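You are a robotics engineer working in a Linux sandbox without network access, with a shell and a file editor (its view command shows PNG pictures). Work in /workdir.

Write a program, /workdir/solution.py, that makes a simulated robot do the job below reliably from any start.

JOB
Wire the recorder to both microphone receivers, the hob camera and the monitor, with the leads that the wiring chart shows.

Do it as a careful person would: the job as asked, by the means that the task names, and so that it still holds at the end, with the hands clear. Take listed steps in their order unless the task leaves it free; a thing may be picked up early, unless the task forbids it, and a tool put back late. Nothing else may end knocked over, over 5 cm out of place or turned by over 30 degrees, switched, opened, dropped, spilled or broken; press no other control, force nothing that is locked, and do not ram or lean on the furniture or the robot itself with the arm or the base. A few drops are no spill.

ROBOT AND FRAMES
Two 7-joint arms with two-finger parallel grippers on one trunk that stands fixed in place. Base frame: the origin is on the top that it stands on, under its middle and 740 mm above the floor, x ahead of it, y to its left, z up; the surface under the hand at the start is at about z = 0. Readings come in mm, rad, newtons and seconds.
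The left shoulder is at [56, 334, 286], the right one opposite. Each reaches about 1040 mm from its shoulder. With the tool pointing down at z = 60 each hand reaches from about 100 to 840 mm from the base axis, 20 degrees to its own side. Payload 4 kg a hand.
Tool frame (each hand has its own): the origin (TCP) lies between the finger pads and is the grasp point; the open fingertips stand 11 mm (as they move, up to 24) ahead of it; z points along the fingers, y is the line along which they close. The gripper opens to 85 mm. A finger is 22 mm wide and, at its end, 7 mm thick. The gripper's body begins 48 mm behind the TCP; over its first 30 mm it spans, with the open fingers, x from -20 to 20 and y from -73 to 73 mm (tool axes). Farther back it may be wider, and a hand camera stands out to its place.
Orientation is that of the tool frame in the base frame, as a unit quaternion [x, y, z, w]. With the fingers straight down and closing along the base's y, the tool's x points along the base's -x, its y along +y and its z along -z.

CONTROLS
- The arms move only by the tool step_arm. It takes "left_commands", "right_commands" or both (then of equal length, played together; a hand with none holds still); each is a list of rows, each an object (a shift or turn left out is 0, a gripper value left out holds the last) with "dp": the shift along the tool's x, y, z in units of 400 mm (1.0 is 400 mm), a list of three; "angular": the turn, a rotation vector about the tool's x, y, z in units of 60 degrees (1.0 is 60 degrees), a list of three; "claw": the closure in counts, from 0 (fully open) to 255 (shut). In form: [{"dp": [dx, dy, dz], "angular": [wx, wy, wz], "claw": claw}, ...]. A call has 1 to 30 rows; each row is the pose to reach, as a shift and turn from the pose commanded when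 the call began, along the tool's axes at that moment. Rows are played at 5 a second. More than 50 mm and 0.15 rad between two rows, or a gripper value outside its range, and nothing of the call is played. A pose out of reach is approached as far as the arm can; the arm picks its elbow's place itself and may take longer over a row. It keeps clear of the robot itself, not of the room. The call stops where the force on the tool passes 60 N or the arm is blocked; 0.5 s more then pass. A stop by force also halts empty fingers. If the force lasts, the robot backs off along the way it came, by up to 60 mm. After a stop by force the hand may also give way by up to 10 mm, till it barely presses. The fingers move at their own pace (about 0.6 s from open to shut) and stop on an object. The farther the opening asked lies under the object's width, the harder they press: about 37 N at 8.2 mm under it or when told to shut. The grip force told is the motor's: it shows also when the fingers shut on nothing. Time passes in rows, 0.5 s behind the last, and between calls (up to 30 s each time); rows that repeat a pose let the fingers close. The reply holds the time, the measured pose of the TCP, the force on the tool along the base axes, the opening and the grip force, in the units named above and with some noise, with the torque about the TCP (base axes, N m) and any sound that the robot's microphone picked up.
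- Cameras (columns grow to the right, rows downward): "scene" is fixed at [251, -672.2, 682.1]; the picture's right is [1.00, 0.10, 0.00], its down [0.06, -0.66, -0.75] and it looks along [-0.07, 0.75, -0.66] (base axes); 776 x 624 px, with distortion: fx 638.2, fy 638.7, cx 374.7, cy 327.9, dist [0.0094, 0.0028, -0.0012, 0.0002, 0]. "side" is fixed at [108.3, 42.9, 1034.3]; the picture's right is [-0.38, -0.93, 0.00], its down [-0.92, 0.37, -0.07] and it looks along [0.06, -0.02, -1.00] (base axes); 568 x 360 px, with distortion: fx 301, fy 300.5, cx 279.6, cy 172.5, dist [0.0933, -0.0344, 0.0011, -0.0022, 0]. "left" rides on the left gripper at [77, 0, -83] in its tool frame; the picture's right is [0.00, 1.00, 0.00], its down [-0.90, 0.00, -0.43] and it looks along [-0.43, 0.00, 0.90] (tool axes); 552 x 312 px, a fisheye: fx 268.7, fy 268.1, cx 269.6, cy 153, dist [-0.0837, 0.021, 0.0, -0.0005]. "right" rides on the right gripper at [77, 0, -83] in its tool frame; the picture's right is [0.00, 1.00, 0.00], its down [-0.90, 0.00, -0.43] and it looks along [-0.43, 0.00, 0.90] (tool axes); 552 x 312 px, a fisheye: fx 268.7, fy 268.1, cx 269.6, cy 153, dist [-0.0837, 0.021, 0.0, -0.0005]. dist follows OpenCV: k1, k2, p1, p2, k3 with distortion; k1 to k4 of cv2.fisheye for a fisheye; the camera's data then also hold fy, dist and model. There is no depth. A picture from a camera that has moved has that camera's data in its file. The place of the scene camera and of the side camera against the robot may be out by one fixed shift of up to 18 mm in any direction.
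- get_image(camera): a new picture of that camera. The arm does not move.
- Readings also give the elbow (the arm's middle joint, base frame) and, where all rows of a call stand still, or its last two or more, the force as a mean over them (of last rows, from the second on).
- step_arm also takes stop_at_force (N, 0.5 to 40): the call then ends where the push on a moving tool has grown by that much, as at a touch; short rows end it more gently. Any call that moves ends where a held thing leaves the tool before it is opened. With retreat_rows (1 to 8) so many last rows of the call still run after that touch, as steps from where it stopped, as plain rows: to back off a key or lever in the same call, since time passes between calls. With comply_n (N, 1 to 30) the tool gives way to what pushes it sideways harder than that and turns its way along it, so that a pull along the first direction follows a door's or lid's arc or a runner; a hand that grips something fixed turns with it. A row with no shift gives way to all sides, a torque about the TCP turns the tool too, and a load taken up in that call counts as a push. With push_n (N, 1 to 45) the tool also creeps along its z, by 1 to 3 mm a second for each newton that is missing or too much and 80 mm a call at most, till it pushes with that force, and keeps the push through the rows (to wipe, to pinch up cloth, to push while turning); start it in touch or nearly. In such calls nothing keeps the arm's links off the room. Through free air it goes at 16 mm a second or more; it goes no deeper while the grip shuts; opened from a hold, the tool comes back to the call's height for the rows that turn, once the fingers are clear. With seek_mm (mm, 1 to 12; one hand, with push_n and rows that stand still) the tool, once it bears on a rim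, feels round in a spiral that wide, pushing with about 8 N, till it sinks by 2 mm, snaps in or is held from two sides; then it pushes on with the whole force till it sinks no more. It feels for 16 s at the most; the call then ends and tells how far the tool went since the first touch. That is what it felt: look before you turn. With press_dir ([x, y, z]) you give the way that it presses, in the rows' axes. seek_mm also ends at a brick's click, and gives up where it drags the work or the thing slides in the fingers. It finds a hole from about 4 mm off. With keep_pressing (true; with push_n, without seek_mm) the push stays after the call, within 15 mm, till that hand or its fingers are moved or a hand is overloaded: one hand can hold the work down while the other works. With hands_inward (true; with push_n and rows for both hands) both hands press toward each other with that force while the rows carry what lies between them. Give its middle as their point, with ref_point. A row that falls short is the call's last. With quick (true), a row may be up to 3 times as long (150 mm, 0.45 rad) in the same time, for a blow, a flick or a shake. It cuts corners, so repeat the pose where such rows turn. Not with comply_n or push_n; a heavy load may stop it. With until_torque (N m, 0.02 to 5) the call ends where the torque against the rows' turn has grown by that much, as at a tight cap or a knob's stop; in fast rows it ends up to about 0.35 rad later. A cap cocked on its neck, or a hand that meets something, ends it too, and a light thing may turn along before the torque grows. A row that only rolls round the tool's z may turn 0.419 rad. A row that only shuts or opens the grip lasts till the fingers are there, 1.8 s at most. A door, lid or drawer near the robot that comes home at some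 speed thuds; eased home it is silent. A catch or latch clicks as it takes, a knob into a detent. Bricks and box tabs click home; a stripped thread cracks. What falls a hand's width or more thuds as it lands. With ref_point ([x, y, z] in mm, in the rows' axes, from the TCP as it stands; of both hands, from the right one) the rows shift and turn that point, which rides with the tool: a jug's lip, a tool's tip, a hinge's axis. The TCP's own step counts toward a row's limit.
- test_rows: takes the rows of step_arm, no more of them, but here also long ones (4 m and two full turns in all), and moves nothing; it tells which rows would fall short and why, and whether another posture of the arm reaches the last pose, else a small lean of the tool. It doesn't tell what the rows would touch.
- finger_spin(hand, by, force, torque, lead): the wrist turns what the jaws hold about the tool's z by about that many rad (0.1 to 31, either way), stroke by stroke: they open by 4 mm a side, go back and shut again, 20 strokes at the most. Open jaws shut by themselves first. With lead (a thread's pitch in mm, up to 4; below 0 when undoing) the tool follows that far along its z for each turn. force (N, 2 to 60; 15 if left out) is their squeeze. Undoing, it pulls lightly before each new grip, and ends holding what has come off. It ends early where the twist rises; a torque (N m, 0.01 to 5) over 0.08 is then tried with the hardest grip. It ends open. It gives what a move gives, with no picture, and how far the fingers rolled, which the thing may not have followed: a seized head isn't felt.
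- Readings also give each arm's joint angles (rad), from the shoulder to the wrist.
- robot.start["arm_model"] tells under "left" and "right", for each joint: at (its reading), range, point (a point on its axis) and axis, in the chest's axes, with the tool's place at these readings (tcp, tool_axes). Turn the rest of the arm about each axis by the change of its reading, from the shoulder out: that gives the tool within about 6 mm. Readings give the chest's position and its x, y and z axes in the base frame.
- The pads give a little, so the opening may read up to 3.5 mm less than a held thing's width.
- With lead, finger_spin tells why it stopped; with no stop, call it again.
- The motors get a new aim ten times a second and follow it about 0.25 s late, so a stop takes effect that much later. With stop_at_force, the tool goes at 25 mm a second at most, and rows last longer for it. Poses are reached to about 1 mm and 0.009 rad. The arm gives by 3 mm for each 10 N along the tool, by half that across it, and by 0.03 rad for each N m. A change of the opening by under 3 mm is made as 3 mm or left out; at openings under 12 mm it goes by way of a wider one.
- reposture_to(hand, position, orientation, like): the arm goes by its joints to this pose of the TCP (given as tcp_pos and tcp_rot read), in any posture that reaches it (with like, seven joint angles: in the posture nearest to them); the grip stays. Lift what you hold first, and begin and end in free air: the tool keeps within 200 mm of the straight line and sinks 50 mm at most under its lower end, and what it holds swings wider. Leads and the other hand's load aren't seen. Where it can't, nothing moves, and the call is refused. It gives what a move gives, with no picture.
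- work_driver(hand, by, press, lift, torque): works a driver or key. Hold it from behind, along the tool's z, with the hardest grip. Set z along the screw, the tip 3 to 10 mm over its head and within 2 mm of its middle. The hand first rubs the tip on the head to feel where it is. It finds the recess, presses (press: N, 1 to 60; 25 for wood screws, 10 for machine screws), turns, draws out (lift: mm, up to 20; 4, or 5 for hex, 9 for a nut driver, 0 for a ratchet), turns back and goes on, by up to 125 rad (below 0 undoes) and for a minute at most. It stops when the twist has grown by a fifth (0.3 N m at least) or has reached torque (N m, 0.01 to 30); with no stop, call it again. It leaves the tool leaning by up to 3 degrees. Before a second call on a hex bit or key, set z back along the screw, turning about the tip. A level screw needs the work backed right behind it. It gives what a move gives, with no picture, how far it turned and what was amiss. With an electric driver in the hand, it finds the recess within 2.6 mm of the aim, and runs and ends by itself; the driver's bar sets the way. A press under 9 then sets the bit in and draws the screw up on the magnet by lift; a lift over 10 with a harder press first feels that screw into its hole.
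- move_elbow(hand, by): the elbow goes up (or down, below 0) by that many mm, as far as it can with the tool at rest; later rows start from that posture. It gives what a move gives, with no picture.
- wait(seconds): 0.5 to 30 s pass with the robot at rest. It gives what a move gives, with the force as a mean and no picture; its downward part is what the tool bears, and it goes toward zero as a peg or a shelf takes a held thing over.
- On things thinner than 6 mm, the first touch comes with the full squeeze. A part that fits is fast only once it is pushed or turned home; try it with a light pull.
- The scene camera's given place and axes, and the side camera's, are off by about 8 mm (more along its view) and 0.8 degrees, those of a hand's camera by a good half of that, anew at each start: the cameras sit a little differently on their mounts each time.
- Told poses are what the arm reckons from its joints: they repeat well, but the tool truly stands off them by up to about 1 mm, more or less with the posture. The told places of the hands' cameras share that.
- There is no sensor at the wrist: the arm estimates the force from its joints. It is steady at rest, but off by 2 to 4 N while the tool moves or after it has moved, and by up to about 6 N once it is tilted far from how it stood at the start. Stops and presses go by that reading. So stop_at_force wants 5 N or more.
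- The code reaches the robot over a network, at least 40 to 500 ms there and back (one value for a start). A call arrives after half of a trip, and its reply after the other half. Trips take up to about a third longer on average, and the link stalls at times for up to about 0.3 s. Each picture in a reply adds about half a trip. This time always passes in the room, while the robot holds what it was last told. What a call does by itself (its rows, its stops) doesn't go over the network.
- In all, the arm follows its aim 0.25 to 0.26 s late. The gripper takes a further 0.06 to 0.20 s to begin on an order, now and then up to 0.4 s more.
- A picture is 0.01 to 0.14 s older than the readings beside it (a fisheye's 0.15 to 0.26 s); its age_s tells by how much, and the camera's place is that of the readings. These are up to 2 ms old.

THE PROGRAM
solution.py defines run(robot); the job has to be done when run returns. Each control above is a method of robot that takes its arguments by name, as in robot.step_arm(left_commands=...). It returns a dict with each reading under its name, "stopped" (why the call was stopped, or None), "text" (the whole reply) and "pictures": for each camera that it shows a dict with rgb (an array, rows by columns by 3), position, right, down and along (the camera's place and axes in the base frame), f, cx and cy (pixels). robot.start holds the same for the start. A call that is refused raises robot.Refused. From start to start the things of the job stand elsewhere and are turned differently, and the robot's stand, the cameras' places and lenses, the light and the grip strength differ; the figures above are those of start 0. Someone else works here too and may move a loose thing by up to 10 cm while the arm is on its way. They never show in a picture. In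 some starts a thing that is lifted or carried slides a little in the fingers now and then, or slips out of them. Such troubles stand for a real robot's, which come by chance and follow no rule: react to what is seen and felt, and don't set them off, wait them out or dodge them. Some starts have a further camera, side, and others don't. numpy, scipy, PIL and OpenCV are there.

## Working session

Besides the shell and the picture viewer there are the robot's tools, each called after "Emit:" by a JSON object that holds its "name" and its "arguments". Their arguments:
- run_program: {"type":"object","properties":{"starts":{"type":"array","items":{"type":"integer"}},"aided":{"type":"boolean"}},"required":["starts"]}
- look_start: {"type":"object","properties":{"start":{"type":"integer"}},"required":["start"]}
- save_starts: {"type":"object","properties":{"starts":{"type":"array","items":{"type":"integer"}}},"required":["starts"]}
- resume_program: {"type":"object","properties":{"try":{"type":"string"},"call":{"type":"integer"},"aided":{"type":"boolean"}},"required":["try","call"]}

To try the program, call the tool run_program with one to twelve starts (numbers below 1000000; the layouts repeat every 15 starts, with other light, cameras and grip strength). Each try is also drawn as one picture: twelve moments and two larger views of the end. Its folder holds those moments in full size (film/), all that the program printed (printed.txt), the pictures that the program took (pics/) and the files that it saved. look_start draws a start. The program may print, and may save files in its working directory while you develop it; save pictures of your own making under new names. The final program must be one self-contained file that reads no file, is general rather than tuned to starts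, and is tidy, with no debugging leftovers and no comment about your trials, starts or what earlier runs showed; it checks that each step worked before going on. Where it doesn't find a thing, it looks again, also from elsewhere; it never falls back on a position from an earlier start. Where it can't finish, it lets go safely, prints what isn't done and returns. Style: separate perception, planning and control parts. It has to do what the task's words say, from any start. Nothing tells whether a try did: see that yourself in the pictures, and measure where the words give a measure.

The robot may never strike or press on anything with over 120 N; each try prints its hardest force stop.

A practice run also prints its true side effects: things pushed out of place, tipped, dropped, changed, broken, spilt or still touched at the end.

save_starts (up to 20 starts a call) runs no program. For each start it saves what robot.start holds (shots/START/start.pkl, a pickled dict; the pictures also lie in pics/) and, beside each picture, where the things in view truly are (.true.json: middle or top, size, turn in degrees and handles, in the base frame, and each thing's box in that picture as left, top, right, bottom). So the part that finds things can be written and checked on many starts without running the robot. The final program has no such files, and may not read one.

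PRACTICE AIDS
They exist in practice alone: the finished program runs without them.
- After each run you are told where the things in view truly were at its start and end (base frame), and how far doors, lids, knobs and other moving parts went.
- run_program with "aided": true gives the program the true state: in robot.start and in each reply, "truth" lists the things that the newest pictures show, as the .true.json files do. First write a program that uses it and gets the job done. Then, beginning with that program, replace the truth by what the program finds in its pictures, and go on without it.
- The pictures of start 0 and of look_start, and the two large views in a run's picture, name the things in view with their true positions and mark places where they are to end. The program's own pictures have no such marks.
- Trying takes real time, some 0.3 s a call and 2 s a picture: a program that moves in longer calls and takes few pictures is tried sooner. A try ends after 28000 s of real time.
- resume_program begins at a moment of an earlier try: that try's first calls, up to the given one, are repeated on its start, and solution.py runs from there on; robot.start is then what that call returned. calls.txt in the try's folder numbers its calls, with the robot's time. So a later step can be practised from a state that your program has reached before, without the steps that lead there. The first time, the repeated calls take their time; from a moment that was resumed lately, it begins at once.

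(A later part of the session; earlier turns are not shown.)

```bash
cd /workdir; cat src/2b_plugs.py src/3a_arm.py
```

```text
# ======================================================================================
# Perception: plugs and cables
# ======================================================================================

CABLE_STEP = 5
WORST_FIT = 0.27


@dataclass(eq=False)
class Plug:
    """A plug that lies on the table, with points along its cable from the sleeve on, or that sits in a socket."""
    colour: str
    shape: PlugShape
    pose: np.ndarray
    cable: np.ndarray = None
    socket: str = None

    @property
    def place(self):
        return self.pose[:2, 3]


def ring(x, half_width, half_height, corners):
    """The corners of a cross-section of a plug: four for a box, more for a round part."""
    angles = (np.arange(corners) + 0.5) * 2 * np.pi / corners
    reach = 1 / np.cos(np.pi / corners)
    return np.column_stack([np.full(corners, x), reach * half_width * np.cos(angles), reach * half_height * np.sin(angles)])


def body_core(shape):
    """The corners of a plug's body with its rounded edges taken off."""
    return np.vstack([ring(end * (BODY_HALF - EDGE_RADIUS), shape.width / 2 - EDGE_RADIUS, shape.height / 2 - EDGE_RADIUS,
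                           16 if shape.round else 4) for end in (-1, 1)])


SLEEVE = np.vstack([ring(-BODY_HALF, 4.5, 4.5, 8), ring(-BODY_HALF - RELIEF - 8, 3.5, 3.5, 8)])


def depth_inside(picture, points, pixels):
    """How many pixels inside the outline round the points each of the pixels lies."""
    corners = picture.project(points)
    hull = corners[cv2.convexHull(np.float32(corners), returnPoints=False)[:, 0]]
    inward = unit((np.roll(hull, -1, axis=0) - hull) @ np.array([[0, 1], [-1, 0]]))
    return (pixels @ inward.T - (hull * inward).sum(axis=1)).min(axis=1)


def pixels_round(picture, shape, pose, margin):
    """The pixels of a plug's body and of a rim round it, margin mm wide, and the pixels per mm there."""
    scale = picture.camera.focus[0] / np.linalg.norm(pose[:3, 3] - picture.eye)
    column, row = np.round(picture.project(pose[:3, 3])).astype(int)
    reach = int(scale * (BODY_HALF + 8 + margin)) + 2
    rows, columns = picture.rgb.shape[:2]
    pixels = np.column_stack(grid(np.arange(max(column - reach, 0), min(column + reach, columns)),
                                  np.arange(max(row - reach, 0), min(row + reach, rows))))
    depth = depth_inside(picture, place(pose, body_core(shape)), pixels)
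    return pixels[depth > -(margin + EDGE_RADIUS) * scale - 1], scale


def fit_body(picture, strength, shape, pose, moved, margins=(7, 4)):
    """Fits a plug's body to an image of its colour; moved(values) is the change of pose for three values.

    Gives the pose and the share of the colour's contrast that stays unexplained.
    """
    core, unexplained = body_core(shape), np.inf
    for margin in margins:
        pixels, scale = pixels_round(picture, shape, pose, margin)
        pixels = pixels[depth_inside(picture, place(pose, SLEEVE), pixels) < -1]
        if len(pixels) < 40:
            return pose, np.inf
        seen = strength[pixels[:, 1], pixels[:, 0]]
        level = max(np.percentile(seen, 85), 0.5)

        def misfit(values):
            depth = depth_inside(picture, place(pose @ moved(values[:3]), core), pixels) + EDGE_RADIUS * scale
            drawn = 0.5 + 0.5 * np.tanh((depth + values[3]) / 1.3)
            return np.r_[drawn - np.minimum(seen / level, 1), 0.02 * values[:3], 2 * (values[3] + 0.1)]

        result = optimize.least_squares(misfit, np.zeros(4), max_nfev=15, ftol=1e-3)
        pose = pose @ moved(result.x[:3])
        unexplained = np.sqrt(np.mean(result.fun[:-4] ** 2))
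    return pose, unexplained


def on_table(values):
    return shift(values[0], values[1]) @ turn("z", values[2] / BODY_HALF)


def find_along(picture, colour, shape, pose, guesses):
    """How far a plug lies ahead of the pose on its own axis, or None where the picture shows none there."""
    strength = tint(picture.rgb, picture.camera.ground, colour)
    found, unexplained = min((fit_body(picture, strength, shape, pose @ shift(guess), on_table) for guess in guesses),
                             key=lambda fit: fit[1])
    ahead, beside, _ = (inverse(pose) @ found)[:3, 3]
    return ahead if unexplained < WORST_FIT and abs(beside) < 5 and separation(pose, found)[1] < 0.2 else None


def tail_evidence(picture, strength, pose):
    """How much the back of the pose looks like a plug's back: a black sleeve, then coloured cable."""
    sleeve = place(pose, level_plane(-BODY_HALF - np.arange(4, 9), (-1, 0, 1), 1))
    ground = place(pose, level_plane(np.arange(-20, 21, 5), (-18, 18), -5))
    darkness = 1 - picture.sample(sleeve).mean() / np.percentile(picture.sample(ground).mean(axis=2), 75)
    fan = place(pose @ shift(-BODY_HALF - RELIEF) @ turn("z", rad(np.arange(-40, 41, 8))),
                [(-distance, 0, -1) for distance in range(3, 16, 2)])
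    return darkness + picture.sample(fan, strength).mean(axis=1).max()


def fit_lying_plug(picture, strength, shape, x, y):
    """Fits a plug that lies near a point of the table, and tells its tip from its back."""
    starts = shift(x, y, shape.height / 2) @ turn("z", rad([0, 60, 120]))
    pose = min((fit_body(picture, strength, shape, start, on_table) for start in starts), key=lambda fit: fit[1])[0]
    ways = [pose, pose @ turn("z", np.pi)]
    evidence = [tail_evidence(picture, strength, way) for way in ways]
    if max(evidence) < 0.5:
        return pose, np.inf
    return fit_body(picture, strength, shape, ways[int(np.argmax(evidence))], on_table, margins=(4, 4))


class Table:
    """What the latest pictures showed: the loose plugs, those in sockets, and a map of each colour's cable."""
    CELL = 1.5

    def __init__(self, sockets, shapes):
        """shapes tells the kind of plug for each colour."""
        self.sockets = sockets
        self.shapes = shapes
        places = np.array([socket.pose[:2, 3] for socket in sockets.values()])
        self.front = places[:, 0].min()
        self.corner = np.array([-60, places[:, 1].min() - 230])
        self.xs = np.arange(self.corner[0], self.front + 60, self.CELL)
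        self.ys = np.arange(self.corner[1], places[:, 1].max() + 230, self.CELL)
        self.plane = level_plane(self.xs, self.ys, 3)
        self.cables = {colour: np.zeros(self.plane.shape[:2], np.float32) for colour in shapes}
        self.open_ground = np.ones(self.plane.shape[:2], bool)
        for socket in sockets.values():
            behind, beside, _ = np.moveaxis(place(inverse(socket.pose), self.plane), -1, 0)
            self.open_ground &= (behind < -1) | (np.abs(beside) > 44)
        self.plugs = []
        self.inserted = {}

    def loose(self, colour):
        return [plug for plug in self.plugs if plug.colour == colour]

    def inspect(self, picture, name, colour):
        """Notes the plug that the picture shows in a socket; gives how far it stands out, or None without one."""
        shape = self.sockets[name].shape
        home = self.sockets[name].pose @ shift(-BODY_HALF)
        ahead = find_along(picture, colour, shape, home, (0, -shape.tip_length / 2))
        self.inserted.pop(name, None)
        if ahead is None or not -shape.tip_length - 2 < ahead < 5:
            return None
        self.inserted[name] = Plug(colour, shape, home @ shift(min(ahead, 0)), socket=name)
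        return -ahead

    def update(self, picture):
        """Takes in what the picture shows of the table, and gives the loose plugs that were found in it."""
        visible = picture.shows(self.plane) & (np.linalg.norm(self.plane - picture.eye, axis=2) < 1.7 * picture.eye[2])
        strength = {colour: tint(picture.rgb, picture.camera.ground, colour) for colour in self.shapes}

        def blank(shape, pose):
            pixels = pixels_round(picture, shape, pose, 2)[0]
            for image in strength.values():
                image[pixels[:, 1], pixels[:, 0]] = 0

        for plug in self.inserted.values():
            blank(plug.shape, plug.pose)
        inside = ndimage.binary_erosion(visible, iterations=8)
        fresh = [plug for colour in self.shapes for plug in self._find_plugs(picture, strength[colour], colour, inside)]
        unseen = [plug for plug in self.plugs if self.value(inside, plug.place) < 0.5
                  and all(np.linalg.norm(plug.place - other.place) > 20 for other in fresh if other.colour == plug.colour)]
        self.plugs = [plug for colour in self.shapes for plug in [p for p in fresh + unseen if p.colour == colour][:2]]
        for plug in self.plugs:
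            blank(plug.shape, plug.pose)
        for colour, image in strength.items():
            self.cables[colour][visible] = (picture.sample(self.plane, image) * self.open_ground)[visible]
        for plug in self.plugs:
            start = plug.pose @ shift(-BODY_HALF - RELIEF) @ turn("z", np.pi)
            plug.cable = self._trace(plug.colour, start[:2, 3], heading_of(start))
        return fresh

    def _find_plugs(self, picture, strength, colour, visible):
        """The plugs of one colour, the best seen first: thick patches of it that fit the shape of a plug."""
        kind = self.shapes[colour]
        from_above = picture.sample(level_plane(self.xs, self.ys, kind.height / 2), strength) * self.open_ground
        thick = ndimage.gaussian_filter(ndimage.minimum_filter(ndimage.gaussian_filter(from_above, 0.7), 5), 4)
        peaks = (thick > 0.17) & (thick == ndimage.maximum_filter(thick, 11)) & visible
        fits = []
        for row, column in np.argwhere(peaks)[np.argsort(-thick[peaks])][:6]:
            for shape in (kind,) if kind.round else (kind, VIDEO_ON_EDGE):
                pose, unexplained = fit_lying_plug(picture, strength, shape, self.xs[row], self.ys[column])
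                if unexplained < WORST_FIT and self.value(self.open_ground, pose[:2, 3] + (4, 0)) > 0.5:
                    fits.append((unexplained * (1 if shape is kind else 1.15), Plug(colour, shape, pose)))
        plugs = []
        for _, plug in sorted(fits, key=lambda fit: fit[0]):
            if all(np.linalg.norm(other.place - plug.place) > 13 for other in plugs):
                plugs.append(plug)
        return plugs[:2]

    def value(self, image, points):
        """A map's values at points of the table."""
        cells = ((points[..., :2] - self.corner) / self.CELL).reshape(-1, 2).T
        values = ndimage.map_coordinates(image, cells, output=float, order=1, mode="nearest")
        return values.reshape(points.shape[:-1])

    def _trace(self, colour, point, heading):
        """Follows a cable from a point on it, across short gaps, for as long as it is seen."""
        points, unseen = [point], 0
        bends = rad(np.arange(-36, 37, 4))
        while len(points) * CABLE_STEP < 300 and unseen < 3:
            ways = np.column_stack([np.cos(heading + bends), np.sin(heading + bends)])
            ahead = points[-1] + ways[:, None] * np.arange(3, 13, 1.5)[:, None]
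            seen = self.value(self.cables[colour], ahead).mean(axis=1)
            best = np.argmax(seen - 0.1 * np.abs(bends))
            unseen = unseen + 1 if seen[best] < 0.15 else 0
            heading += bends[best]
            points.append(points[-1] + CABLE_STEP * ways[best])
        return np.array(points[:len(points) - unseen])

    def cable_distance(self, without=None):
        """A map of the distance from the nearest cable, leaving out the traced cable of one plug."""
        taken = {colour: np.uint8(image > 0.36) for colour, image in self.cables.items()}
        if without is not None:
            line = np.vstack([without.place, without.cable])
            cv2.polylines(taken[without.colour], [np.int32(np.round((line - self.corner) / self.CELL))[:, ::-1]], False, 0, 7)
        return ndimage.distance_transform_edt(sum(taken.values()) == 0) * self.CELL


# ======================================================================================
# Planning: the arms and the room
# ======================================================================================

FINGERTIP = 23.5        # ahead of the TCP, at the openings used here
FINGER_HALF = 11
TRAVEL_OPENING = 45
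CAMERA_ON_TOOL = shift(77, 0, -83) @ turn("y", -rad(25.5)) @ turn("z", np.pi / 2)


# Balls that fill the hand, in the tool frame: x, y when shut, share of the opening added to y, z, radius.
FINGER_BALLS = [(sx * x, sy * y, sy * share, z, radius) for x, y, share, z, radius in (
    (7.5, 3.5, 0.5, 20, 3.6), (0, 3.5, 0.5, 20, 3.6), (7.5, 3.7, 0.5, 13, 3.8), (6.5, 5, 0.5, 4, 5), (5, 10, 0.5, -12, 9),
    (4, 21, 0.5, -27, 11), (5, 28, 0.5, -50, 12), (5, 44, 0.25, -72, 14), (0, 12, 0, -45, 20), (0, 15, 0, -80, 28))
    for sx in ((1, -1) if x else (1,)) for sy in (1, -1)]
WRIST_BALLS = [(0, 0, 0, -112, 40), (83, 0, 0, -97, 27), (52, 0, 0, -108, 18), (-42, 0, 0, -120, 20),
               *((62, y, 0, -160, 23) for y in (-28, 0, 28)), *((0, 0, 0, z, 47) for z in range(-150, -311, -40))]
HAND_BALLS = np.array(FINGER_BALLS + WRIST_BALLS, float)
HAND_RADII = HAND_BALLS[:, 4]
TIPS = slice(0, 10)
BULK = slice(14, None)


def hand_balls(poses, opening):
    """The middles of the hand's balls at tool poses; the opening may differ from pose to pose."""
    spread = np.asarray(opening, float)[..., None, None] * HAND_BALLS[:, 2:3] * [0, 1, 0]
    return place(poses, HAND_BALLS[:, [0, 1, 3]] + spread)


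class ArmModel:
    """Kinematics of one arm. Every method takes whole arrays of postures or poses."""
    LINK_RADIUS = 50

    def __init__(self, start, side):
        told = start["arm_model"][side]
        chest = np.array(start["chest position"], float)
        self.side = side
        self.limits = np.array(told["range"], float)
        self._set_axes(np.array(told["point"]) + chest, unit(np.array(told["axis"], float)))
        straight = self.links(-np.array(told["at"], float))
        self._set_axes(*self._joints(straight))
        self.tool = straight[-1] @ frame(told["tcp"] + chest, np.array(told["tool_axes"]).T)
        self.base, self.shoulder, self.elbow, self.wrist = self.points[[0, 1, 3, 5]]
        self.upper_arm = np.linalg.norm(self.elbow - self.shoulder)
        self.forearm = np.linalg.norm(self.wrist - self.elbow)
        self.wrist_on_tool = place(inverse(self.tool), [self.wrist])

    def _set_axes(self, points, axes):
        self.points, self.axes = points, axes
        self.twists = np.zeros((7, 4, 4))
        self.twists[:, :3, :3] = np.cross(np.eye(3), axes[:, None])
        self.twists[:, :3, 3] = np.cross(points, axes)

    def _joints(self, links):
        return place(links, self.points[:, None])[..., 0, :], (links[..., :3, :3] @ self.axes[..., None])[..., 0]

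    def links(self, postures):
        angles = postures[..., None, None]
        links = np.eye(4) + np.sin(angles) * self.twists + (1 - np.cos(angles)) * (self.twists @ self.twists)
        for joint in range(1, 7):
            links[..., joint, :, :] = links[..., joint - 1, :, :] @ links[..., joint, :, :]
        return links

    def pose(self, postures):
        return self.links(postures)[..., 6, :, :] @ self.tool

    def link_points(self, postures):
        """Points along the upper arm (the first seven) and the forearm."""
        joints = self._joints(self.links(postures))[0]
        return np.concatenate([np.linspace(joints[..., 1, :], joints[..., 3, :], 7, axis=-2),
                               np.linspace(joints[..., 3, :], joints[..., 5, :], 6, axis=-2)[..., 1:, :]], axis=-2)

    def joint_margin(self, postures):
        """How far the nearest joint is from its limit; the elbow's bend can't be shared, so needs less."""
        room = np.minimum(postures - self.limits[:, 0], self.limits[:, 1] - postures)
        return (room + np.array([0, 0, 0, 0.13, 0, 0, 0])).min(axis=-1)

    def in_reach(self, poses):
        stretch = np.linalg.norm(place(poses, self.wrist_on_tool)[..., 0, :] - self.shoulder, axis=-1)
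        return (stretch > 0.335 * (self.upper_arm + self.forearm)) & (stretch < 0.99 * (self.upper_arm + self.forearm))

    def settle(self, postures, poses, rounds=2):
        """The postures that reach the poses with the least joint motion, and whether they do."""
        for _ in range(rounds):
            links = self.links(postures)
            now = links[..., 6, :, :] @ self.tool
            points, axes = self._joints(links)
            error = np.concatenate([(poses[..., :3, 3] - now[..., :3, 3]) / 1000,
                                    np.cross(now[..., :3, :3], poses[..., :3, :3], axis=-2).sum(axis=-1) / 2], axis=-1)
            effect = np.concatenate([np.cross(axes, now[..., None, :3, 3] - points) / 1000, axes], axis=-1)
            pull = np.linalg.solve(np.swapaxes(effect, -1, -2) @ effect + 1e-5 * np.eye(6), error[..., None])
            step = (effect @ pull)[..., 0]
            postures = postures + np.clip(step, -0.5, 0.5)
        return postures, np.abs(step).max(axis=-1) < 0.08

    def follow(self, postures, paths):
        """The postures along paths (n, m, 4, 4) as the arm would take them, and whether it gets through."""
        steps, sound = [], True
        for index in range(paths.shape[1]):
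            postures, reached = self.settle(postures, paths[:, index])
            steps.append(postures)
            sound = sound & reached
        return np.stack(steps, axis=1), sound

    def postures_for(self, poses, swivels):
        """All postures for poses (n, 4, 4) with the elbow swivelled from its highest place.

        Gives the number of the pose, the swivel and the posture for each one that is in range.
        """
        index, swivel, shoulder_way, wrist_way = grid(np.arange(len(poses)), swivels, (1, -1), (1, -1))
        poses = poses[index]
        reach = place(poses, self.wrist_on_tool)[:, 0] - self.shoulder
        stretch = np.linalg.norm(reach, axis=1, keepdims=True)
        along = reach / stretch
        across = unit(np.cross([0, 0, 1], along))
        outward = np.cos(swivel)[:, None] * np.cross(along, across) + np.sin(swivel)[:, None] * across
        cosine = np.clip((self.upper_arm ** 2 + stretch ** 2 - self.forearm ** 2)
                         / (2 * self.upper_arm * stretch), -1, 0.999)
        upper = cosine * along + np.sqrt(1 - cosine ** 2) * outward
        fore = unit(reach - self.upper_arm * upper)
        hinge = unit(np.cross(upper, fore))
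        upper_axes, fore_axes = (np.stack([np.cross(hinge, link), hinge, link], axis=-1) for link in (upper, fore))
        hand_axes = np.swapaxes(fore_axes, 1, 2) @ poses[:, :3, :3] @ self.tool[:3, :3].T
        bend = np.arccos((upper * fore).sum(axis=1))
        angles = np.column_stack([*self._zyz(upper_axes, shoulder_way), bend, *self._zyz(hand_axes, wrist_way)])
        postures, sound = self.settle(angles * np.sign(self.axes.sum(axis=1)), poses, rounds=4)
        postures = wrap(postures)
        sound &= self.joint_margin(postures) > 0.15
        return index[sound], swivel[sound], postures[sound]

    @staticmethod
    def _zyz(axes, way):
        return (np.arctan2(way * axes[:, 1, 2], way * axes[:, 0, 2]), way * np.arccos(np.clip(axes[:, 2, 2], -1, 1)),
                np.arctan2(way * axes[:, 2, 1], -way * axes[:, 2, 0]))


def block(x, y, top, half_x=0.0, half_y=0.0, radius=0.0, heading=0.0, bottom=-1000.0):
    """An upright obstacle: a rectangle grown by a radius, between two heights."""
    return x, y, top, half_x, half_y, radius, heading, bottom


def block_at(pose, start, end, half_width, top, **more):
    """A block that reaches from start to end along the x axis of a pose."""
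    x, y, _ = place(pose, [[(start + end) / 2, 0, 0]])[0]
    return block(x, y, top, (end - start) / 2, half_width, heading=heading_of(pose), **more)


def gap(blocks, centres, radii, most=60.0):
    """The least distance of a set of balls (..., n, 3) from the blocks, counted up to most."""
    least = np.full(centres.shape[:-1], most)
    radii = np.broadcast_to(radii, least.shape)
    x, y, z = np.moveaxis(centres, -1, 0)
    underside = z - radii - most
    for middle_x, middle_y, top, half_x, half_y, radius, heading, bottom in blocks:
        near = underside < top
        dx, dy, height = x[near] - middle_x, y[near] - middle_y, z[near]
        cos, sin = np.cos(heading), np.sin(heading)
        out_x, out_y = np.abs(cos * dx + sin * dy) - half_x, np.abs(cos * dy - sin * dx) - half_y
        beside = np.maximum(np.hypot(np.maximum(out_x, 0), np.maximum(out_y, 0)) - radius, 0)
        over = np.maximum(np.maximum(height - top, bottom - height), 0)
        least[near] = np.minimum(least[near], np.hypot(beside, over) - radii[near])
    return least.min(axis=-1)


class Room:
    """What stands fixed round the work: the robot's own mast and arms, the devices, the chart."""
    MAST = [block(0, 0, 47, radius=52), block(-23, 0, 115, 93, 30, bottom=86)] + [
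        block(-0.2 * max(top - 150, 0), 0, top, radius=32 if top > 100 else 22, bottom=top - 100)
        for top in range(100, 1101, 100)]

    def __init__(self, arms):
        self.arms = arms
        self.devices = [block(640, 0, 180, 350, 2000), block(760, 0, 370, 230, 2000)]
        self.margins = []

    def set_devices(self, sockets):
        """Puts the devices where their sockets were found; all round them counts as occupied."""
        poses = {name: socket.pose for name, socket in sockets.items()}
        poses["recorder"] = blend(poses["MIC 1"], poses["MON"], 0.5)
        self.devices = [block_at(poses[name], *box) for name, boxes in DEVICE_BOXES.items() for box in boxes]
        self.devices += [block_at(poses["recorder"], 140, 900, 2000, 200), block_at(poses["recorder"], 210, 900, 2000, 370)]
        sideways = [socket.pose[1, 3] for socket in sockets.values()]
        self.margins = [block(0, max(sideways) + 1230, 130, 2000, 1000), block(0, min(sideways) - 1230, 130, 2000, 1000)]

    @staticmethod
    def column(arm):
        x, y, _ = arm.base
        return [block(x, y, 220, radius=50), block(x, y, 350, radius=62, bottom=220)]

    def parked(self, side):
        """The upper arm stands upright over its column while an arm is parked."""
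        x, y, _ = self.arms[side].base
        return [block(x, y, 780, radius=70, bottom=350)]

    def fixed(self):
        return self.MAST + self.devices + self.margins + [part for arm in self.arms.values() for part in self.column(arm)]

    def arm_blocks(self, side, posture):
        """An arm that stands still, as an obstacle to the other."""
        arm = self.arms[side]
        points = np.concatenate([arm.link_points(posture), place(arm.pose(posture), shift(z=[-230, -150, -70, -20])[:, :3, 3])])
        radii = [55] * (len(points) - 4) + [80] * 4
        return [block(x, y, z + r, radius=r, bottom=z - r) for (x, y, z), r in zip(points, radii)]

    def link_gap(self, side, postures, others):
        """How far the arm's links keep from the room, from other blocks, and from its own hand and column."""
        arm = self.arms[side]
        points = arm.link_points(postures)
        foreign = self.MAST + self.devices + self.margins + others + self.column(self.arms[opposite(side)])
        hand = hand_balls(arm.pose(postures), TRAVEL_OPENING)[..., len(FINGER_BALLS) - 8:, None, :]
        own = np.linalg.norm(hand - points[..., None, :5, :], axis=-1).min(axis=-1) - HAND_RADII[len(FINGER_BALLS) - 8:]
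        return np.minimum.reduce([gap(foreign, points, arm.LINK_RADIUS), own.min(axis=-1) - arm.LINK_RADIUS,
                                  gap(self.column(arm), points[..., 6:, :], arm.LINK_RADIUS),
                                  points[..., 2].min(axis=-1) - 150])


def opposite(side):
    return SIDES[1 - SIDES.index(side)]


class Router:
    """Finds postures for the empty hand and ways between them, well above the things on the table."""
    FLOOR = 62
    CLEARANCE = 12

    def __init__(self, room):
        self.room = room
        self.random = np.random.default_rng(0)

    def clearance(self, side, postures, others):
        hand = hand_balls(self.room.arms[side].pose(postures), TRAVEL_OPENING)
        return np.minimum.reduce([gap(self.room.fixed() + others, hand, HAND_RADII),
                                  (hand[..., 2] - HAND_RADII).min(axis=-1) - self.FLOOR + self.CLEARANCE,
                                  self.room.link_gap(side, postures, others)])

    def best_posture(self, side, now, poses, costs, others):
        """The cheapest free posture for any of the poses, with its cost; the way there counts too."""
        arm = self.room.arms[side]
        reachable = arm.in_reach(poses)
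        index, swivel, postures = arm.postures_for(poses[reachable], rad([0, -25, 25, -50, 50]))
        costs = costs[reachable][index] + 0.5 * np.abs(swivel) + travel_cost(now, postures)
        for chunk in np.array_split(np.argsort(costs), len(costs) // 100 + 1):
            free = chunk[self.clearance(side, postures[chunk], others) > 2 * self.CLEARANCE]
            if len(free):
                return costs[free[0]], postures[free[0]]
        return np.inf, None

    def route(self, side, start, goal, others):
        """Postures to pass through, on straight lines in joint space, ending with the goal."""
        limits = self.room.arms[side].limits
        at_ends = self.clearance(side, np.array([start, goal]), others)

        def is_free(first, second):
            way = np.linspace(first, second, int(np.abs(second - first).max() / 0.03) + 2)
            from_ends = np.abs(way[:, None] - [start, goal]).max(axis=2)
            needed = np.minimum((at_ends - 1 + 20 * from_ends).min(axis=1), 2 * self.CLEARANCE)
            return (self.clearance(side, way, others) > needed).all()

        if is_free(start, goal):
            return [goal]
        for spread in (0.25, 0.5, 0.9, 1.4):
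            nodes = start + self.random.uniform(-0.2, 1.2, (400, 1)).clip(0, 1) * (goal - start)
            nodes = np.clip(nodes + self.random.normal(0, spread, nodes.shape), limits[:, 0] + 0.1, limits[:, 1] - 0.1)
            nodes = np.vstack([start, goal, nodes[self.clearance(side, nodes, others) > 3 * self.CLEARANCE][:120]])
            way = self._search(nodes, is_free)
            if way:
                return way
        raise Setback(f"no free way for the {side} arm")

    @staticmethod
    def _search(nodes, is_free):
        """The shortest free way from node 0 to node 1; an edge is checked only once it is on a shortest way."""
        lengths = np.linalg.norm(nodes[:, None] - nodes, axis=2) ** 1.3 + 0.6
        checked = set()
        for _ in range(250):
            previous = csgraph.dijkstra(lengths, indices=0, return_predecessors=True)[1]
            way = [1]
            while way[0] > 0:
                way.insert(0, previous[way[0]])
            if way[0] < 0:
                return None
            for edge in zip(way, way[1:]):
                if edge not in checked and not is_free(*nodes[list(edge)]):
                    lengths[edge] = lengths[edge[::-1]] = np.inf
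                    break
                checked.add(edge)
            else:
                return list(nodes[way[1:]])
        return None


def travel_cost(now, postures):
    return 0.25 * np.abs(postures - now).max(axis=-1) + 0.05 * np.abs(postures - now).sum(axis=-1)
```

```bash
cd /workdir; cat src/3b_views.py src/3c_moves.py
```

```text
def looking_at(target, heading, tilt, distance):
    """Tool poses that show the target in the part of the picture that the fingers never hide."""
    ahead = (CAMERA_ON_TOOL @ turn("x", rad(10)) @ shift(z=distance))[..., :3, 3]
    return shift(*target) @ pointing_down(heading, tilt) @ shift(*np.moveaxis(-ahead, -1, 0))


def views(target, heading=0, tilt=25, distance=250):
    """Tool poses for a look at the target, near the one asked for (in degrees), with their costs."""
    more_heading, more_tilt, further = grid((0, -15, 15, -30, 30), (0, -10, 10, -20), (1, 1.2, 1.45, 1.7))
    poses = looking_at(target, rad(heading + more_heading), rad(tilt + more_tilt), distance * further)
    return poses, np.abs(more_heading) / 12 + np.abs(more_tilt) / 8 + 8 * (further - 1)


# ======================================================================================
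# Planning: how to take a plug and where to bring it
# ======================================================================================

CARRY_HEIGHT = 68       # of a plug's axis, over the plugs that are already seated
STAND_OFF = 14          # of a plug's tip from its socket
TOW_LIFT = 17
FINGER_CLEARANCE = 0.7  # over the table
HOVER, ABOVE, GRASP = 0, 2, 3   # places in a move's path


@dataclass
class Move:
    """One grasp and what follows it. The path ends in a socket, or where the thing is laid down again.

    With no opening it is not a grasp but a push with the shut fingers.
    """
    cost: float
    side: str
    posture: np.ndarray     # at the start of the path
    path: np.ndarray        # tool poses
    opening: float
    width: float            # of what the fingers shut on
    plug: Plug
    held: np.ndarray        # the tool's pose in the frame of the plug, where it holds that by its body
    socket: str

    @property
    def spot(self):
        return place(self.path[GRASP], [[0, 0, FINGERTIP]])[0, :2]


class Options(dict):
    """Named arrays with one entry for each option; one of them is its cost."""

    def __getattr__(self, name):
        return self[name]

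    def __len__(self):
        return len(self["cost"])

    def pick(self, which):
        return Options({name: values[which] for name, values in self.items()})

    def cheapest(self, count, limit=np.inf):
        order = np.argsort(self.cost, kind="stable")[:count]
        return self.pick(order[self.cost[order] < limit])

    def times(self, **ranges):
        """Every option with every combination of the further values."""
        index, *values = grid(np.arange(len(self)), *ranges.values())
        return Options(self.pick(index), **dict(zip(ranges, values)))


def hold(height, heading, tilt):
    """The tool pose that reaches down to the table round a thing at the origin, which lies that high over it."""
    depth = height - FINGER_CLEARANCE
    slope = np.maximum(np.tan(np.abs(tilt)), 1e-6)
    pad_middle = np.sign(tilt) * (np.minimum(depth / slope, 2 * FINGER_HALF) - depth * slope) / 2
    lowest_corner = shift(-np.sign(tilt) * FINGER_HALF, 0, -FINGERTIP)
    return turn("z", heading) @ shift(-pad_middle, 0, -depth) @ pointing_down(0, tilt) @ lowest_corner


def plug_blocks(shape, pose):
    z = pose[2, 3]
    return [block_at(pose, -BODY_HALF, BODY_HALF, shape.width / 2, z + shape.height / 2, bottom=z - shape.height / 2),
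            block_at(pose, BODY_HALF, BODY_HALF + shape.tip_length, shape.tip_width / 2, z + 3, bottom=z - 3),
            block_at(pose, -BODY_HALF - RELIEF, -BODY_HALF, 4, z + 4, bottom=z - 4)]


def plug_balls(shape, poses):
    """Middles and radii of balls along plugs at the poses."""
    return (place(poses, [(x, 0, 0) for x in (-24, -8, 8, BODY_HALF + shape.tip_length - shape.tip_width / 2)]),
            np.array([5, shape.width / 2, shape.width / 2, shape.tip_width / 2]))


def straightened(home, jammed, socket):
    """The tool's pose at home for a plug that has turned in the fingers.

    At the jammed pose its tip was in the hole, which tells where it points from its body's middle.
    """
    seat = socket.pose @ shift(-BODY_HALF)
    body = jammed @ inverse(home) @ seat
    depth = place(inverse(socket.pose) @ body, [[BODY_HALF + socket.shape.tip_length, 0, 0]])[0, 0]
    x, y, z = place(inverse(body) @ socket.pose, [[depth, 0, 0]])[0]
    return seat @ shift(0, -y, 0) @ turn("y", np.clip(np.arctan2(z, x), -0.15, 0.15)) @ inverse(seat) @ home


def shortfall(gaps, least, wanted, weight):
    """The cost of passing closer than wanted; under the least gap it can't be done."""
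    return np.where(gaps < least, np.inf, weight * np.clip((wanted - gaps) / (wanted - least), 0, 1))


def tilt_cost(lean):
    """Leaning back a little holds a plug best and keeps the hand off the devices."""
    return np.interp(np.degrees(lean), (-40, -10, 0, 10, 15, 20, 30, 40), (2.0, 0.7, 0.3, 0, 0.05, 0.2, 0.8, 1.6))


class MovePlanner:
    """Chooses the next move for a lead.

    A plug goes straight into a socket where that can be done. Otherwise it is first brought
    to a better place, by its body or, where the fingers have no room there, by its cable.
    One that stands on its edge is tipped over, and one that is only part way in is put in anew.
    """
    DETOUR = 4.0        # the cost of bringing a plug to a better place first

    def __init__(self, room, table, sockets):
        self.room = room
        self.table = table
        self.sockets = sockets
        self.failed = []            # grasps that did not work

    def best_move(self, plugs, names, starts, near=None):
        """The cheapest move for one of the plugs and one of the named sockets, or None.

        starts gives each arm's posture and what its use costs. With near, the arm already
        hovers over that spot: the move begins at its posture, and with a grasp close by.
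        """
        self.solid = self.room.fixed() + [part for plug in self.table.inserted.values() if plug not in plugs
                                          for part in plug_blocks(plug.shape, plug.pose)]
        self.starts, self.near, self.best = starts, near, None
        grasps = {plug: self._body_grasps(plug) for plug in plugs if plug.shape is not VIDEO_ON_EDGE}
        for plug in plugs:
            if plug.socket:
                self._consider(plug, self._out_and_in(plug, grasps[plug]), plug.socket)
            elif plug not in grasps:
                self._consider(plug, self._tip_over(plug))
            else:
                for name in names:
                    self._consider(plug, self._into_socket(plug, grasps[plug], name), name)
        for plug in [plug for plug in plugs if not plug.socket]:
            if self._limit() > self.DETOUR and len(grasps.get(plug, ())):
                self._consider(plug, self._to_better_place(plug, grasps[plug], names))
            if self._limit() > self.DETOUR + 1 and len(pinches := self._cable_grasps(plug)):
                self._consider(plug, self._tows(plug, pinches, names))
        return self.best

    def way_back(self, move, pose):
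        """Tool poses that take what the hand holds back along its way, the last one down on the table.

        A plug is laid on the best place near that way; a cable is let down where it is.
        """
        way = move.path[GRASP + 1:-1]
        way = way[np.argmin(np.linalg.norm(way[:, :3, 3] - pose[:3, 3], axis=1))::-1]
        if move.held is None:
            return [pose, shift(z=move.path[GRASP][2, 3] - pose[2, 3]) @ pose]
        index, back = grid(np.arange(len(way)), (15, 40, 65))
        over = shift(-back) @ way[index]
        down = shift(z=move.plug.shape.height / 2 - (over @ inverse(move.held))[:, 2, 3]) @ over
        steps = np.stack([over, (over + down) / 2, down], axis=1)
        costs = (np.minimum(self._readiness(move.plug, down @ inverse(move.held), list(self.sockets)), 20) + 0.1 * index
                 + back / 100 + shortfall(gap(self.solid, hand_balls(steps, move.opening), HAND_RADII).min(axis=1), 3, 12, 2)
                 + np.where(self.room.arms[move.side].in_reach(steps).all(axis=1), 0, np.inf))
        best = np.argmin(costs)
        return [*way[:index[best] + 1], over[best], down[best]] if np.isfinite(costs[best]) else [*way, move.path[GRASP]]

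    def _limit(self):
        return self.best.cost if self.best else np.inf

    def _loose(self, but=None):
        return [part for plug in self.table.plugs if plug is not but for part in plug_blocks(plug.shape, plug.pose)]

    # ---- grasps

    def _rate_grasps(self, plug, grasps):
        """Adds to the grasps' costs what is in the hand's way, and drops those that can't be done."""
        if self.near is not None:
            grasps = grasps.pick(np.linalg.norm(grasps.anchor[:, :2, 3] - self.near, axis=1) < 45)
        balls = hand_balls(grasps.grasp, grasps.opening)
        grasps["cost"] = (grasps.cost + shortfall(gap(self.solid, balls, HAND_RADII), 3, 12, 1.5)
                          + shortfall((balls[..., 2] - HAND_RADII)[:, BULK].min(axis=1), 8, 15, 0.5)
                          + shortfall(gap(self._loose(), balls[:, TIPS], HAND_RADII[TIPS]), 1, 5, 1.2))
        grasps = grasps.pick(np.isfinite(grasps.cost))

        def cable_gap(distances, opening):
            tips = hand_balls(grasps.grasp, opening)[:, TIPS]
            over = np.maximum(tips[..., 2] - 2 * CABLE_RADIUS, 0)
            return (np.hypot(self.table.value(distances, tips), over) - HAND_RADII[TIPS]).min(axis=1)

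        foreign = self.table.cable_distance(without=None if plug.socket else plug)
        least = np.minimum.reduce([cable_gap(self.table.cable_distance(), grasps.opening), cable_gap(foreign, grasps.width),
                                   cable_gap(foreign, (grasps.opening + grasps.width) / 2)])
        grasps["cost"] = grasps.cost + np.interp(least, (-2, 0.5, 3), (4, 0.8, 0))
        for failed in self.failed:
            step = inverse(failed) @ grasps.grasp
            alike = (np.linalg.norm(step[:, :3, 3], axis=1) < 15) & (np.trace(step, axis1=1, axis2=2) > 3.9)
            grasps["cost"] = grasps.cost + 1.5 * alike
        return grasps

    def _body_grasps(self, plug):
        """Grasps across the plug's body. One that is askew turns the plug as the fingers shut."""
        shape = plug.shape
        grasps = Options(cost=np.zeros(1)).times(
            askew=rad(np.arange(-45, 46, 15)), lean=rad([-40, -30, -20, -10, 0, 5, 10, 15, 20, 30, 40]),
            backward=(0, 1), along=(-4, -9, 2, 9, 31) if shape.round else (-4, -9, 2, 9), play=(13, 8))
        askew, lean, backward, along = grasps.askew, grasps.lean, grasps.backward, grasps.along
        grasps["held"] = shift(along) @ hold(shape.height / 2, np.pi * backward, lean * (1 - 2 * backward))
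        grasps["anchor"] = plug.pose @ shift(along) @ turn("z", askew) @ shift(-along)
        grasps["grasp"] = grasps.anchor @ grasps.held
        grasps["width"] = np.where(along > BODY_HALF, shape.tip_width, shape.width)
        grasps["opening"] = (grasps.width + grasps.play + 2 * FINGER_HALF * np.abs(np.sin(askew))) / np.cos(askew)
        grasps["cost"] = (tilt_cost(lean) + 0.8 * backward + np.interp(np.abs(askew), rad([0, 15, 45]), (0, 0.9, 3.2))
                          + np.minimum(0.1 * np.abs(along + 4), 1.6) + 0.08 * (13 - grasps.play))
        jammed = (askew != 0) & (gap(self.solid, *plug_balls(shape, grasps.anchor)) < 3)
        grasps = self._rate_grasps(plug, grasps.pick((grasps.opening < 64) & ~jammed)).cheapest(None)
        kinds = np.column_stack([grasps.askew, grasps.lean, grasps.backward])
        return grasps.pick(np.unique(kinds, axis=0, return_index=True)[1])

    def _cable_grasps(self, plug):
        cable = plug.cable
        grasps = Options(cost=np.zeros(1)).times(
            index=np.arange(2, len(cable) - 2, 2), askew=rad([-45, -25, 0, 25, 45]),
            lean=rad([-33, -22, -10, 0, 10, 22, 33]), backward=(0, 1))
        index, askew, backward = grasps.index, grasps.askew, grasps.backward
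        forward = cable[index - 2] - cable[index + 2]
        grasps["anchor"] = shift(*cable[index].T, CABLE_RADIUS) @ turn("z", np.arctan2(forward[:, 1], forward[:, 0]) + askew)
        grasps["grasp"] = grasps.anchor @ hold(CABLE_RADIUS, np.pi * backward, grasps.lean * (1 - 2 * backward))
        grasps["opening"] = (20 + 14 * np.abs(np.sin(askew))) / np.cos(askew)
        grasps["width"] = np.full(len(grasps), 2 * CABLE_RADIUS)
        grasps["cost"] = 0.8 + 1.2 * askew ** 2 + 5 * grasps.lean ** 2 + 0.2 * backward + index * CABLE_STEP / 120
        return self._rate_grasps(plug, grasps)

    # ---- paths

    @staticmethod
    def _approach(grasps):
        """From where the camera has a good view of the spot down to the grasp."""
        above = shift(z=16) @ grasps.grasp
        return [shift(-grasps.aside, 0, 32) @ above @ shift(z=-48), shift(-grasps.aside / 2, 0, 16) @ above @ shift(z=-24),
                above, grasps.grasp]

    def _clearing(self, plug, height):
        """The least shift after which the plug can rise to the height without scraping along anything."""
        length, angle = grid((0, 5, 10, 20, 30), rad(np.arange(0, 360, 30)))
        offsets = length[:, None] * np.column_stack([np.cos(angle), np.sin(angle)])
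        rising = shift(*offsets.T[..., None], np.linspace(0, height - plug.pose[2, 3], 7)) @ plug.pose
        return offsets[np.argmax(gap(self.solid, *plug_balls(plug.shape, rising), most=9).min(axis=1) - 0.05 * length)]

    def _carry(self, plug, options, goal, height):
        """Poses of a held plug that gets clear, rises, and swings to the goal at that height on a line that may bulge."""
        first, last = options.anchor[:, :2, 3] + self._clearing(plug, height), goal[..., :2, 3]
        heading = heading_of(options.anchor)
        swing = wrap(heading_of(goal) - heading)
        poses = [shift(*first.T, z) @ turn("z", heading) for z in (plug.pose[2, 3] + 4, (plug.pose[2, 3] + height) / 2)]
        for share in np.linspace(0, 1, 10):
            x, y = (first + share * (last - first)).T
            poses.append(shift(x - options.bulge * np.sin(np.pi * share), y, height) @ turn("z", heading + share * swing)
                         @ turn("x", share * options.roll))
        return poses

    def _rate_carry(self, plug, carried):
        balls, radii = plug_balls(plug.shape, np.stack(carried[1:], axis=1))
        return shortfall(gap(self.solid, balls, radii).min(axis=1, initial=60), 2, 8, 0.5)

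    def _into_socket(self, plug, grasps, name):
        shape, socket = plug.shape, self.sockets[name]
        options = grasps.pick((np.abs(grasps.askew) < rad(35)) & (grasps.lean > rad(-5)) & (grasps.along < 5)).times(
            roll=rad([0, -15, 15, -30, 30] if shape.round else [0]), bulge=(0, 40, -35, 80), aside=(0, 35))
        options["cost"] = (options.cost + 1.6 * np.abs(options.roll) + np.abs(options.bulge) / 130 + options.aside / 150
                           + np.linalg.norm(socket.pose[:2, 3] - plug.place) / 300)
        options = options.cheapest(1500, self._limit())
        before = socket.pose @ shift(-BODY_HALF - shape.tip_length - STAND_OFF)
        carried = self._carry(plug, options, before, CARRY_HEIGHT)
        rolled = turn("x", options.roll)
        entering = [before @ rolled, socket.pose @ shift(-BODY_HALF) @ rolled]
        options["cost"] = options.cost + self._rate_carry(plug, carried)
        options["path"] = np.stack(self._approach(options) + [pose @ options.held for pose in carried + entering], axis=1)
        return options

    def _out_and_in(self, plug, grasps):
        options = grasps.pick((grasps.askew == 0) & (grasps.lean > rad(-5)) & (grasps.along < 5)).times(aside=(0, 35))
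        home = self.sockets[plug.socket].pose @ shift(-BODY_HALF)
        entering = [home @ shift(-plug.shape.tip_length - STAND_OFF), home]
        options["path"] = np.stack(self._approach(options) + [pose @ options.held for pose in entering], axis=1)
        return options

    def _tip_over(self, plug):
        """The shut fingers sweep across the plug, just high enough to pass over it once it lies flat."""
        pushes = Options(cost=np.zeros(1)).times(
            side=(-1, 1), heading=rad(np.arange(0, 360, 45)), lean=rad([-15, 0, 15, 30]), aside=(0, 35), opening=(0,), width=(0,))
        pushes["anchor"] = plug.pose @ shift(0, 25 * pushes.side, plug.shape.width + 2 - plug.shape.height / 2)
        fingers = hold(FINGER_CLEARANCE, pushes.heading, pushes.lean)
        pushes["grasp"] = pushes.anchor @ fingers
        pushes["end"] = pushes.anchor @ shift(0, -27 * pushes.side) @ fingers
        fallen = plug.pose @ shift(0, -17 * pushes.side)
        pushes["cost"] = (self.DETOUR - 1 + 3 * pushes.lean ** 2 + 0.2 * (1 - np.cos(pushes.heading)) + pushes.aside / 150
                          + shortfall(gap(self.solid + self._loose(but=plug), *plug_balls(VIDEO, fallen)), 1, 40, 2))
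        pushes = self._rate_grasps(plug, pushes)
        pushes["path"] = np.stack(self._approach(pushes) + [pushes.end], axis=1)
        return pushes

    def _readiness(self, plug, poses, names):
        """What it would cost to take the plug from each of the poses to one of the sockets, roughly."""
        shape = self.table.shapes[plug.colour]
        cheapest = np.full(len(poses), np.inf)
        distances = self.table.cable_distance(without=plug)
        for lean in rad([0, 10, 25]):
            held = shift(-4) @ hold(shape.height / 2, 0, lean)
            balls = hand_balls(poses @ held, shape.width + 13)
            cost = (tilt_cost(lean) + shortfall(gap(self.solid, balls, HAND_RADII), 4, 35, 2.5)
                    + shortfall(gap(self._loose(but=plug), balls[:, TIPS], HAND_RADII[TIPS]), 2, 20, 1.5)
                    + np.interp(self.table.value(distances, balls[:, TIPS]).min(axis=1), (3, 15), (1.5, 0)))
            for arm, name in itertools.product(self.room.arms.values(), names):
                home = self.sockets[name].pose @ shift(-BODY_HALF - shape.tip_length - STAND_OFF)
                if arm.in_reach(home @ turn("x", rad([-25, 0, 25] if shape.round else [0])) @ held).any():
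                    reached = arm.in_reach(poses @ held)
                    far = np.linalg.norm(poses[:, :2, 3] - home[:2, 3], axis=1) / 500
                    cheapest = np.minimum(cheapest, np.where(reached, cost + far, np.inf))
        body = gap(self.solid + self._loose(but=plug), *plug_balls(shape, poses))
        return cheapest + shortfall(body, 2, 12, 1) + 0.8 * np.maximum(np.abs(heading_of(poses)) - 1.6, 0)

    def _to_better_place(self, plug, grasps, names):
        x, y, swing = grid(np.arange(self.table.front - 200, self.table.front - 40, 20), np.arange(-200, 201, 20),
                           rad(np.arange(-100, 101, 20)))
        goals = shift(x, plug.place[1] + y, plug.shape.height / 2) @ turn("z", heading_of(plug.pose) + swing)
        distance = np.linalg.norm(goals[:, :2, 3] - plug.place, axis=1)
        places = Options(goal=goals, cost=self._readiness(plug, goals, names) + distance / 100 + 0.6 * np.abs(swing))
        places = places.pick(distance + 60 * np.abs(swing) > 30).cheapest(200)
        options = grasps.times(choice=np.arange(len(places)), bulge=(0,), roll=(0,), aside=(0, 35))
        options["goal"] = places.goal[options.choice]
        options["cost"] = self.DETOUR + 0.5 * options.cost + places.cost[options.choice] + options.aside / 150
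        options = options.cheapest(6000, self._limit())
        carried = self._carry(plug, options, options.goal, 36)
        options["cost"] = options.cost + self._rate_carry(plug, carried)
        options["path"] = np.stack(self._approach(options) + [pose @ options.held for pose in carried + [options.goal]], axis=1)
        return options

    @staticmethod
    def _towed(plug, index, pull):
        """The plug's poses after each of the pulls at a point of its cable, and a point a little way along that cable."""
        line = np.vstack([plug.cable[index::-1], plug.place])
        links = max(1, round((index * CABLE_STEP + BODY_HALF + RELIEF) / 55))
        marks = np.linspace(0, index + (BODY_HALF + RELIEF) / CABLE_STEP, links + 1)
        chain = line[np.minimum(np.round(marks).astype(int), index + 1)]
        lengths = np.linalg.norm(np.diff(chain, axis=0), axis=1)
        chain = np.repeat(chain[:, None], len(pull), axis=1)
        for _ in range(25):
            chain[0] += pull / 25
            for link, length in enumerate(lengths):
                chain[link + 1] = chain[link] + length * unit(chain[link + 1] - chain[link])
        forward = chain[-1] - chain[-2]
        poses = shift(*chain[-1].T, plug.shape.height / 2) @ turn("z", np.arctan2(forward[:, 1], forward[:, 0]))
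        return poses, np.column_stack([chain[max(links - 2, 0)], np.full(len(pull), 50)])

    def _tows(self, plug, grasps, names):
        grasps = grasps.cheapest(None)
        grasps = grasps.pick(np.array([np.sum(grasps.index[:k] == index) < 5 for k, index in enumerate(grasps.index)], bool))
        length, angle = grid((45, 70, 100, 135, 170), rad(np.arange(0, 360, 15)))
        pulls = length[:, None] * np.column_stack([np.cos(angle), np.sin(angle)])
        indices, of_grasp = np.unique(grasps.index, return_inverse=True)
        ends, tails = (np.concatenate(parts) for parts in zip(*(self._towed(plug, index, pulls) for index in indices)))
        second_tow = 11 - gap(self.solid, tails[:, None], 0, most=100) / 15
        gain = np.minimum(self._readiness(plug, ends, names), second_tow).reshape(len(indices), len(pulls))
        options = Options(grasps, row=of_grasp).times(choice=np.arange(len(pulls)), aside=(0, 35))
        pull = pulls[options.choice]
        pushing = np.maximum((unit(pull) * unit(plug.place - options.anchor[:, :2, 3])).sum(axis=1), 0)
        options["cost"] = (self.DETOUR + options.cost + gain[options.row, options.choice] + length[options.choice] / 150
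                           + 6 * pushing + options.aside / 150)
        options = options.cheapest(4000, self._limit())
        pull = pulls[options.choice]
        lifted = [shift(*(share * pull).T, TOW_LIFT) @ options.grasp for share in np.linspace(0, 1, 7)]
        options["path"] = np.stack(self._approach(options) + lifted + [shift(z=2 - TOW_LIFT) @ lifted[-1]], axis=1)
        return options

    # ---- the choice

    def _consider(self, plug, options, name=None):
        """Checks the options, the cheapest first, until none of the rest can beat the best move so far."""
        options = options.cheapest(None)
        reachable = np.array([self.room.arms[side].in_reach(options.path).all(axis=1) for side in self.starts])
        options = options.pick(reachable.any(axis=0))
        for first in range(0, len(options), 60):
            some = options.pick(slice(first, first + 60))
            if some.cost[0] + 0.5 >= self._limit():
                return
            some["cost"] = some.cost + self._rate_path(plug, some, name)
            some = some.cheapest(None, self._limit())
            for side in self.starts:
                self._assign(plug, some.pick(self.room.arms[side].in_reach(some.path).all(axis=1)), side, name)

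    def _rate_path(self, plug, options, name):
        openings = np.where(np.arange(options.path.shape[1]) <= GRASP, options.opening[:, None], options.width[:, None])
        openings[:, -1] += 12
        balls = hand_balls(options.path, openings)
        gaps = gap(self.solid, balls, HAND_RADII)
        cost = (shortfall(gaps[:, HOVER], 16, 25, 0.3) + shortfall(gaps[:, HOVER + 1:-1].min(axis=1), 3, 10, 0.6)
                + shortfall(gaps[:, -1], 2, 8, 0.8))
        if name is None:
            cost += shortfall(gap(self._loose(but=plug), balls[:, -1, TIPS], HAND_RADII[TIPS]), 1, 6, 1)
        return cost

    def _assign(self, plug, options, side, name):
        """Tries the options with one arm, in every posture that it could begin them in."""
        arm = self.room.arms[side]
        now, surcharge = self.starts[side]
        if not len(options):
            return
        if self.near is None:
            index, swivel, postures = arm.postures_for(options.path[:, HOVER], rad([0, -25, 25, -50, 50]))
            costs = options.cost[index] + surcharge + 0.5 * np.abs(swivel) + travel_cost(now, postures)
        else:
            index, costs = np.arange(len(options)), options.cost.copy()
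            postures, _ = arm.settle(np.tile(now, (len(options), 1)), options.path[:, HOVER], rounds=4)
            costs += np.where(np.abs(postures - now).max(axis=1) < 0.6, np.abs(postures - now).max(axis=1), np.inf)
        tried = Options(index=index, posture=postures, cost=costs).cheapest(None, self._limit())
        if not len(tried):
            return
        steps, sound = arm.follow(tried.posture, options.path[tried.index])
        sound &= np.abs(np.diff(steps, axis=1)).max(axis=(1, 2)) < 0.6
        tried["cost"] = np.where(sound, tried.cost + shortfall(arm.joint_margin(steps).min(axis=1), 0.15, 0.45, 1.2), np.inf)
        tried = Options(tried, steps=steps).cheapest(60, self._limit())
        gaps = self.room.link_gap(side, tried.steps, self.room.parked(opposite(side))).min(axis=1, initial=60)
        tried["cost"] = tried.cost + shortfall(gaps, 15, 50, 1.0)
        tried = tried.cheapest(1, self._limit())
        if len(tried):
            option = options.pick(tried.index[0])
            self.best = Move(tried.cost[0], side, tried.posture[0], option.path, option.opening, option.width, plug,
                             option.get("held"), name)
```

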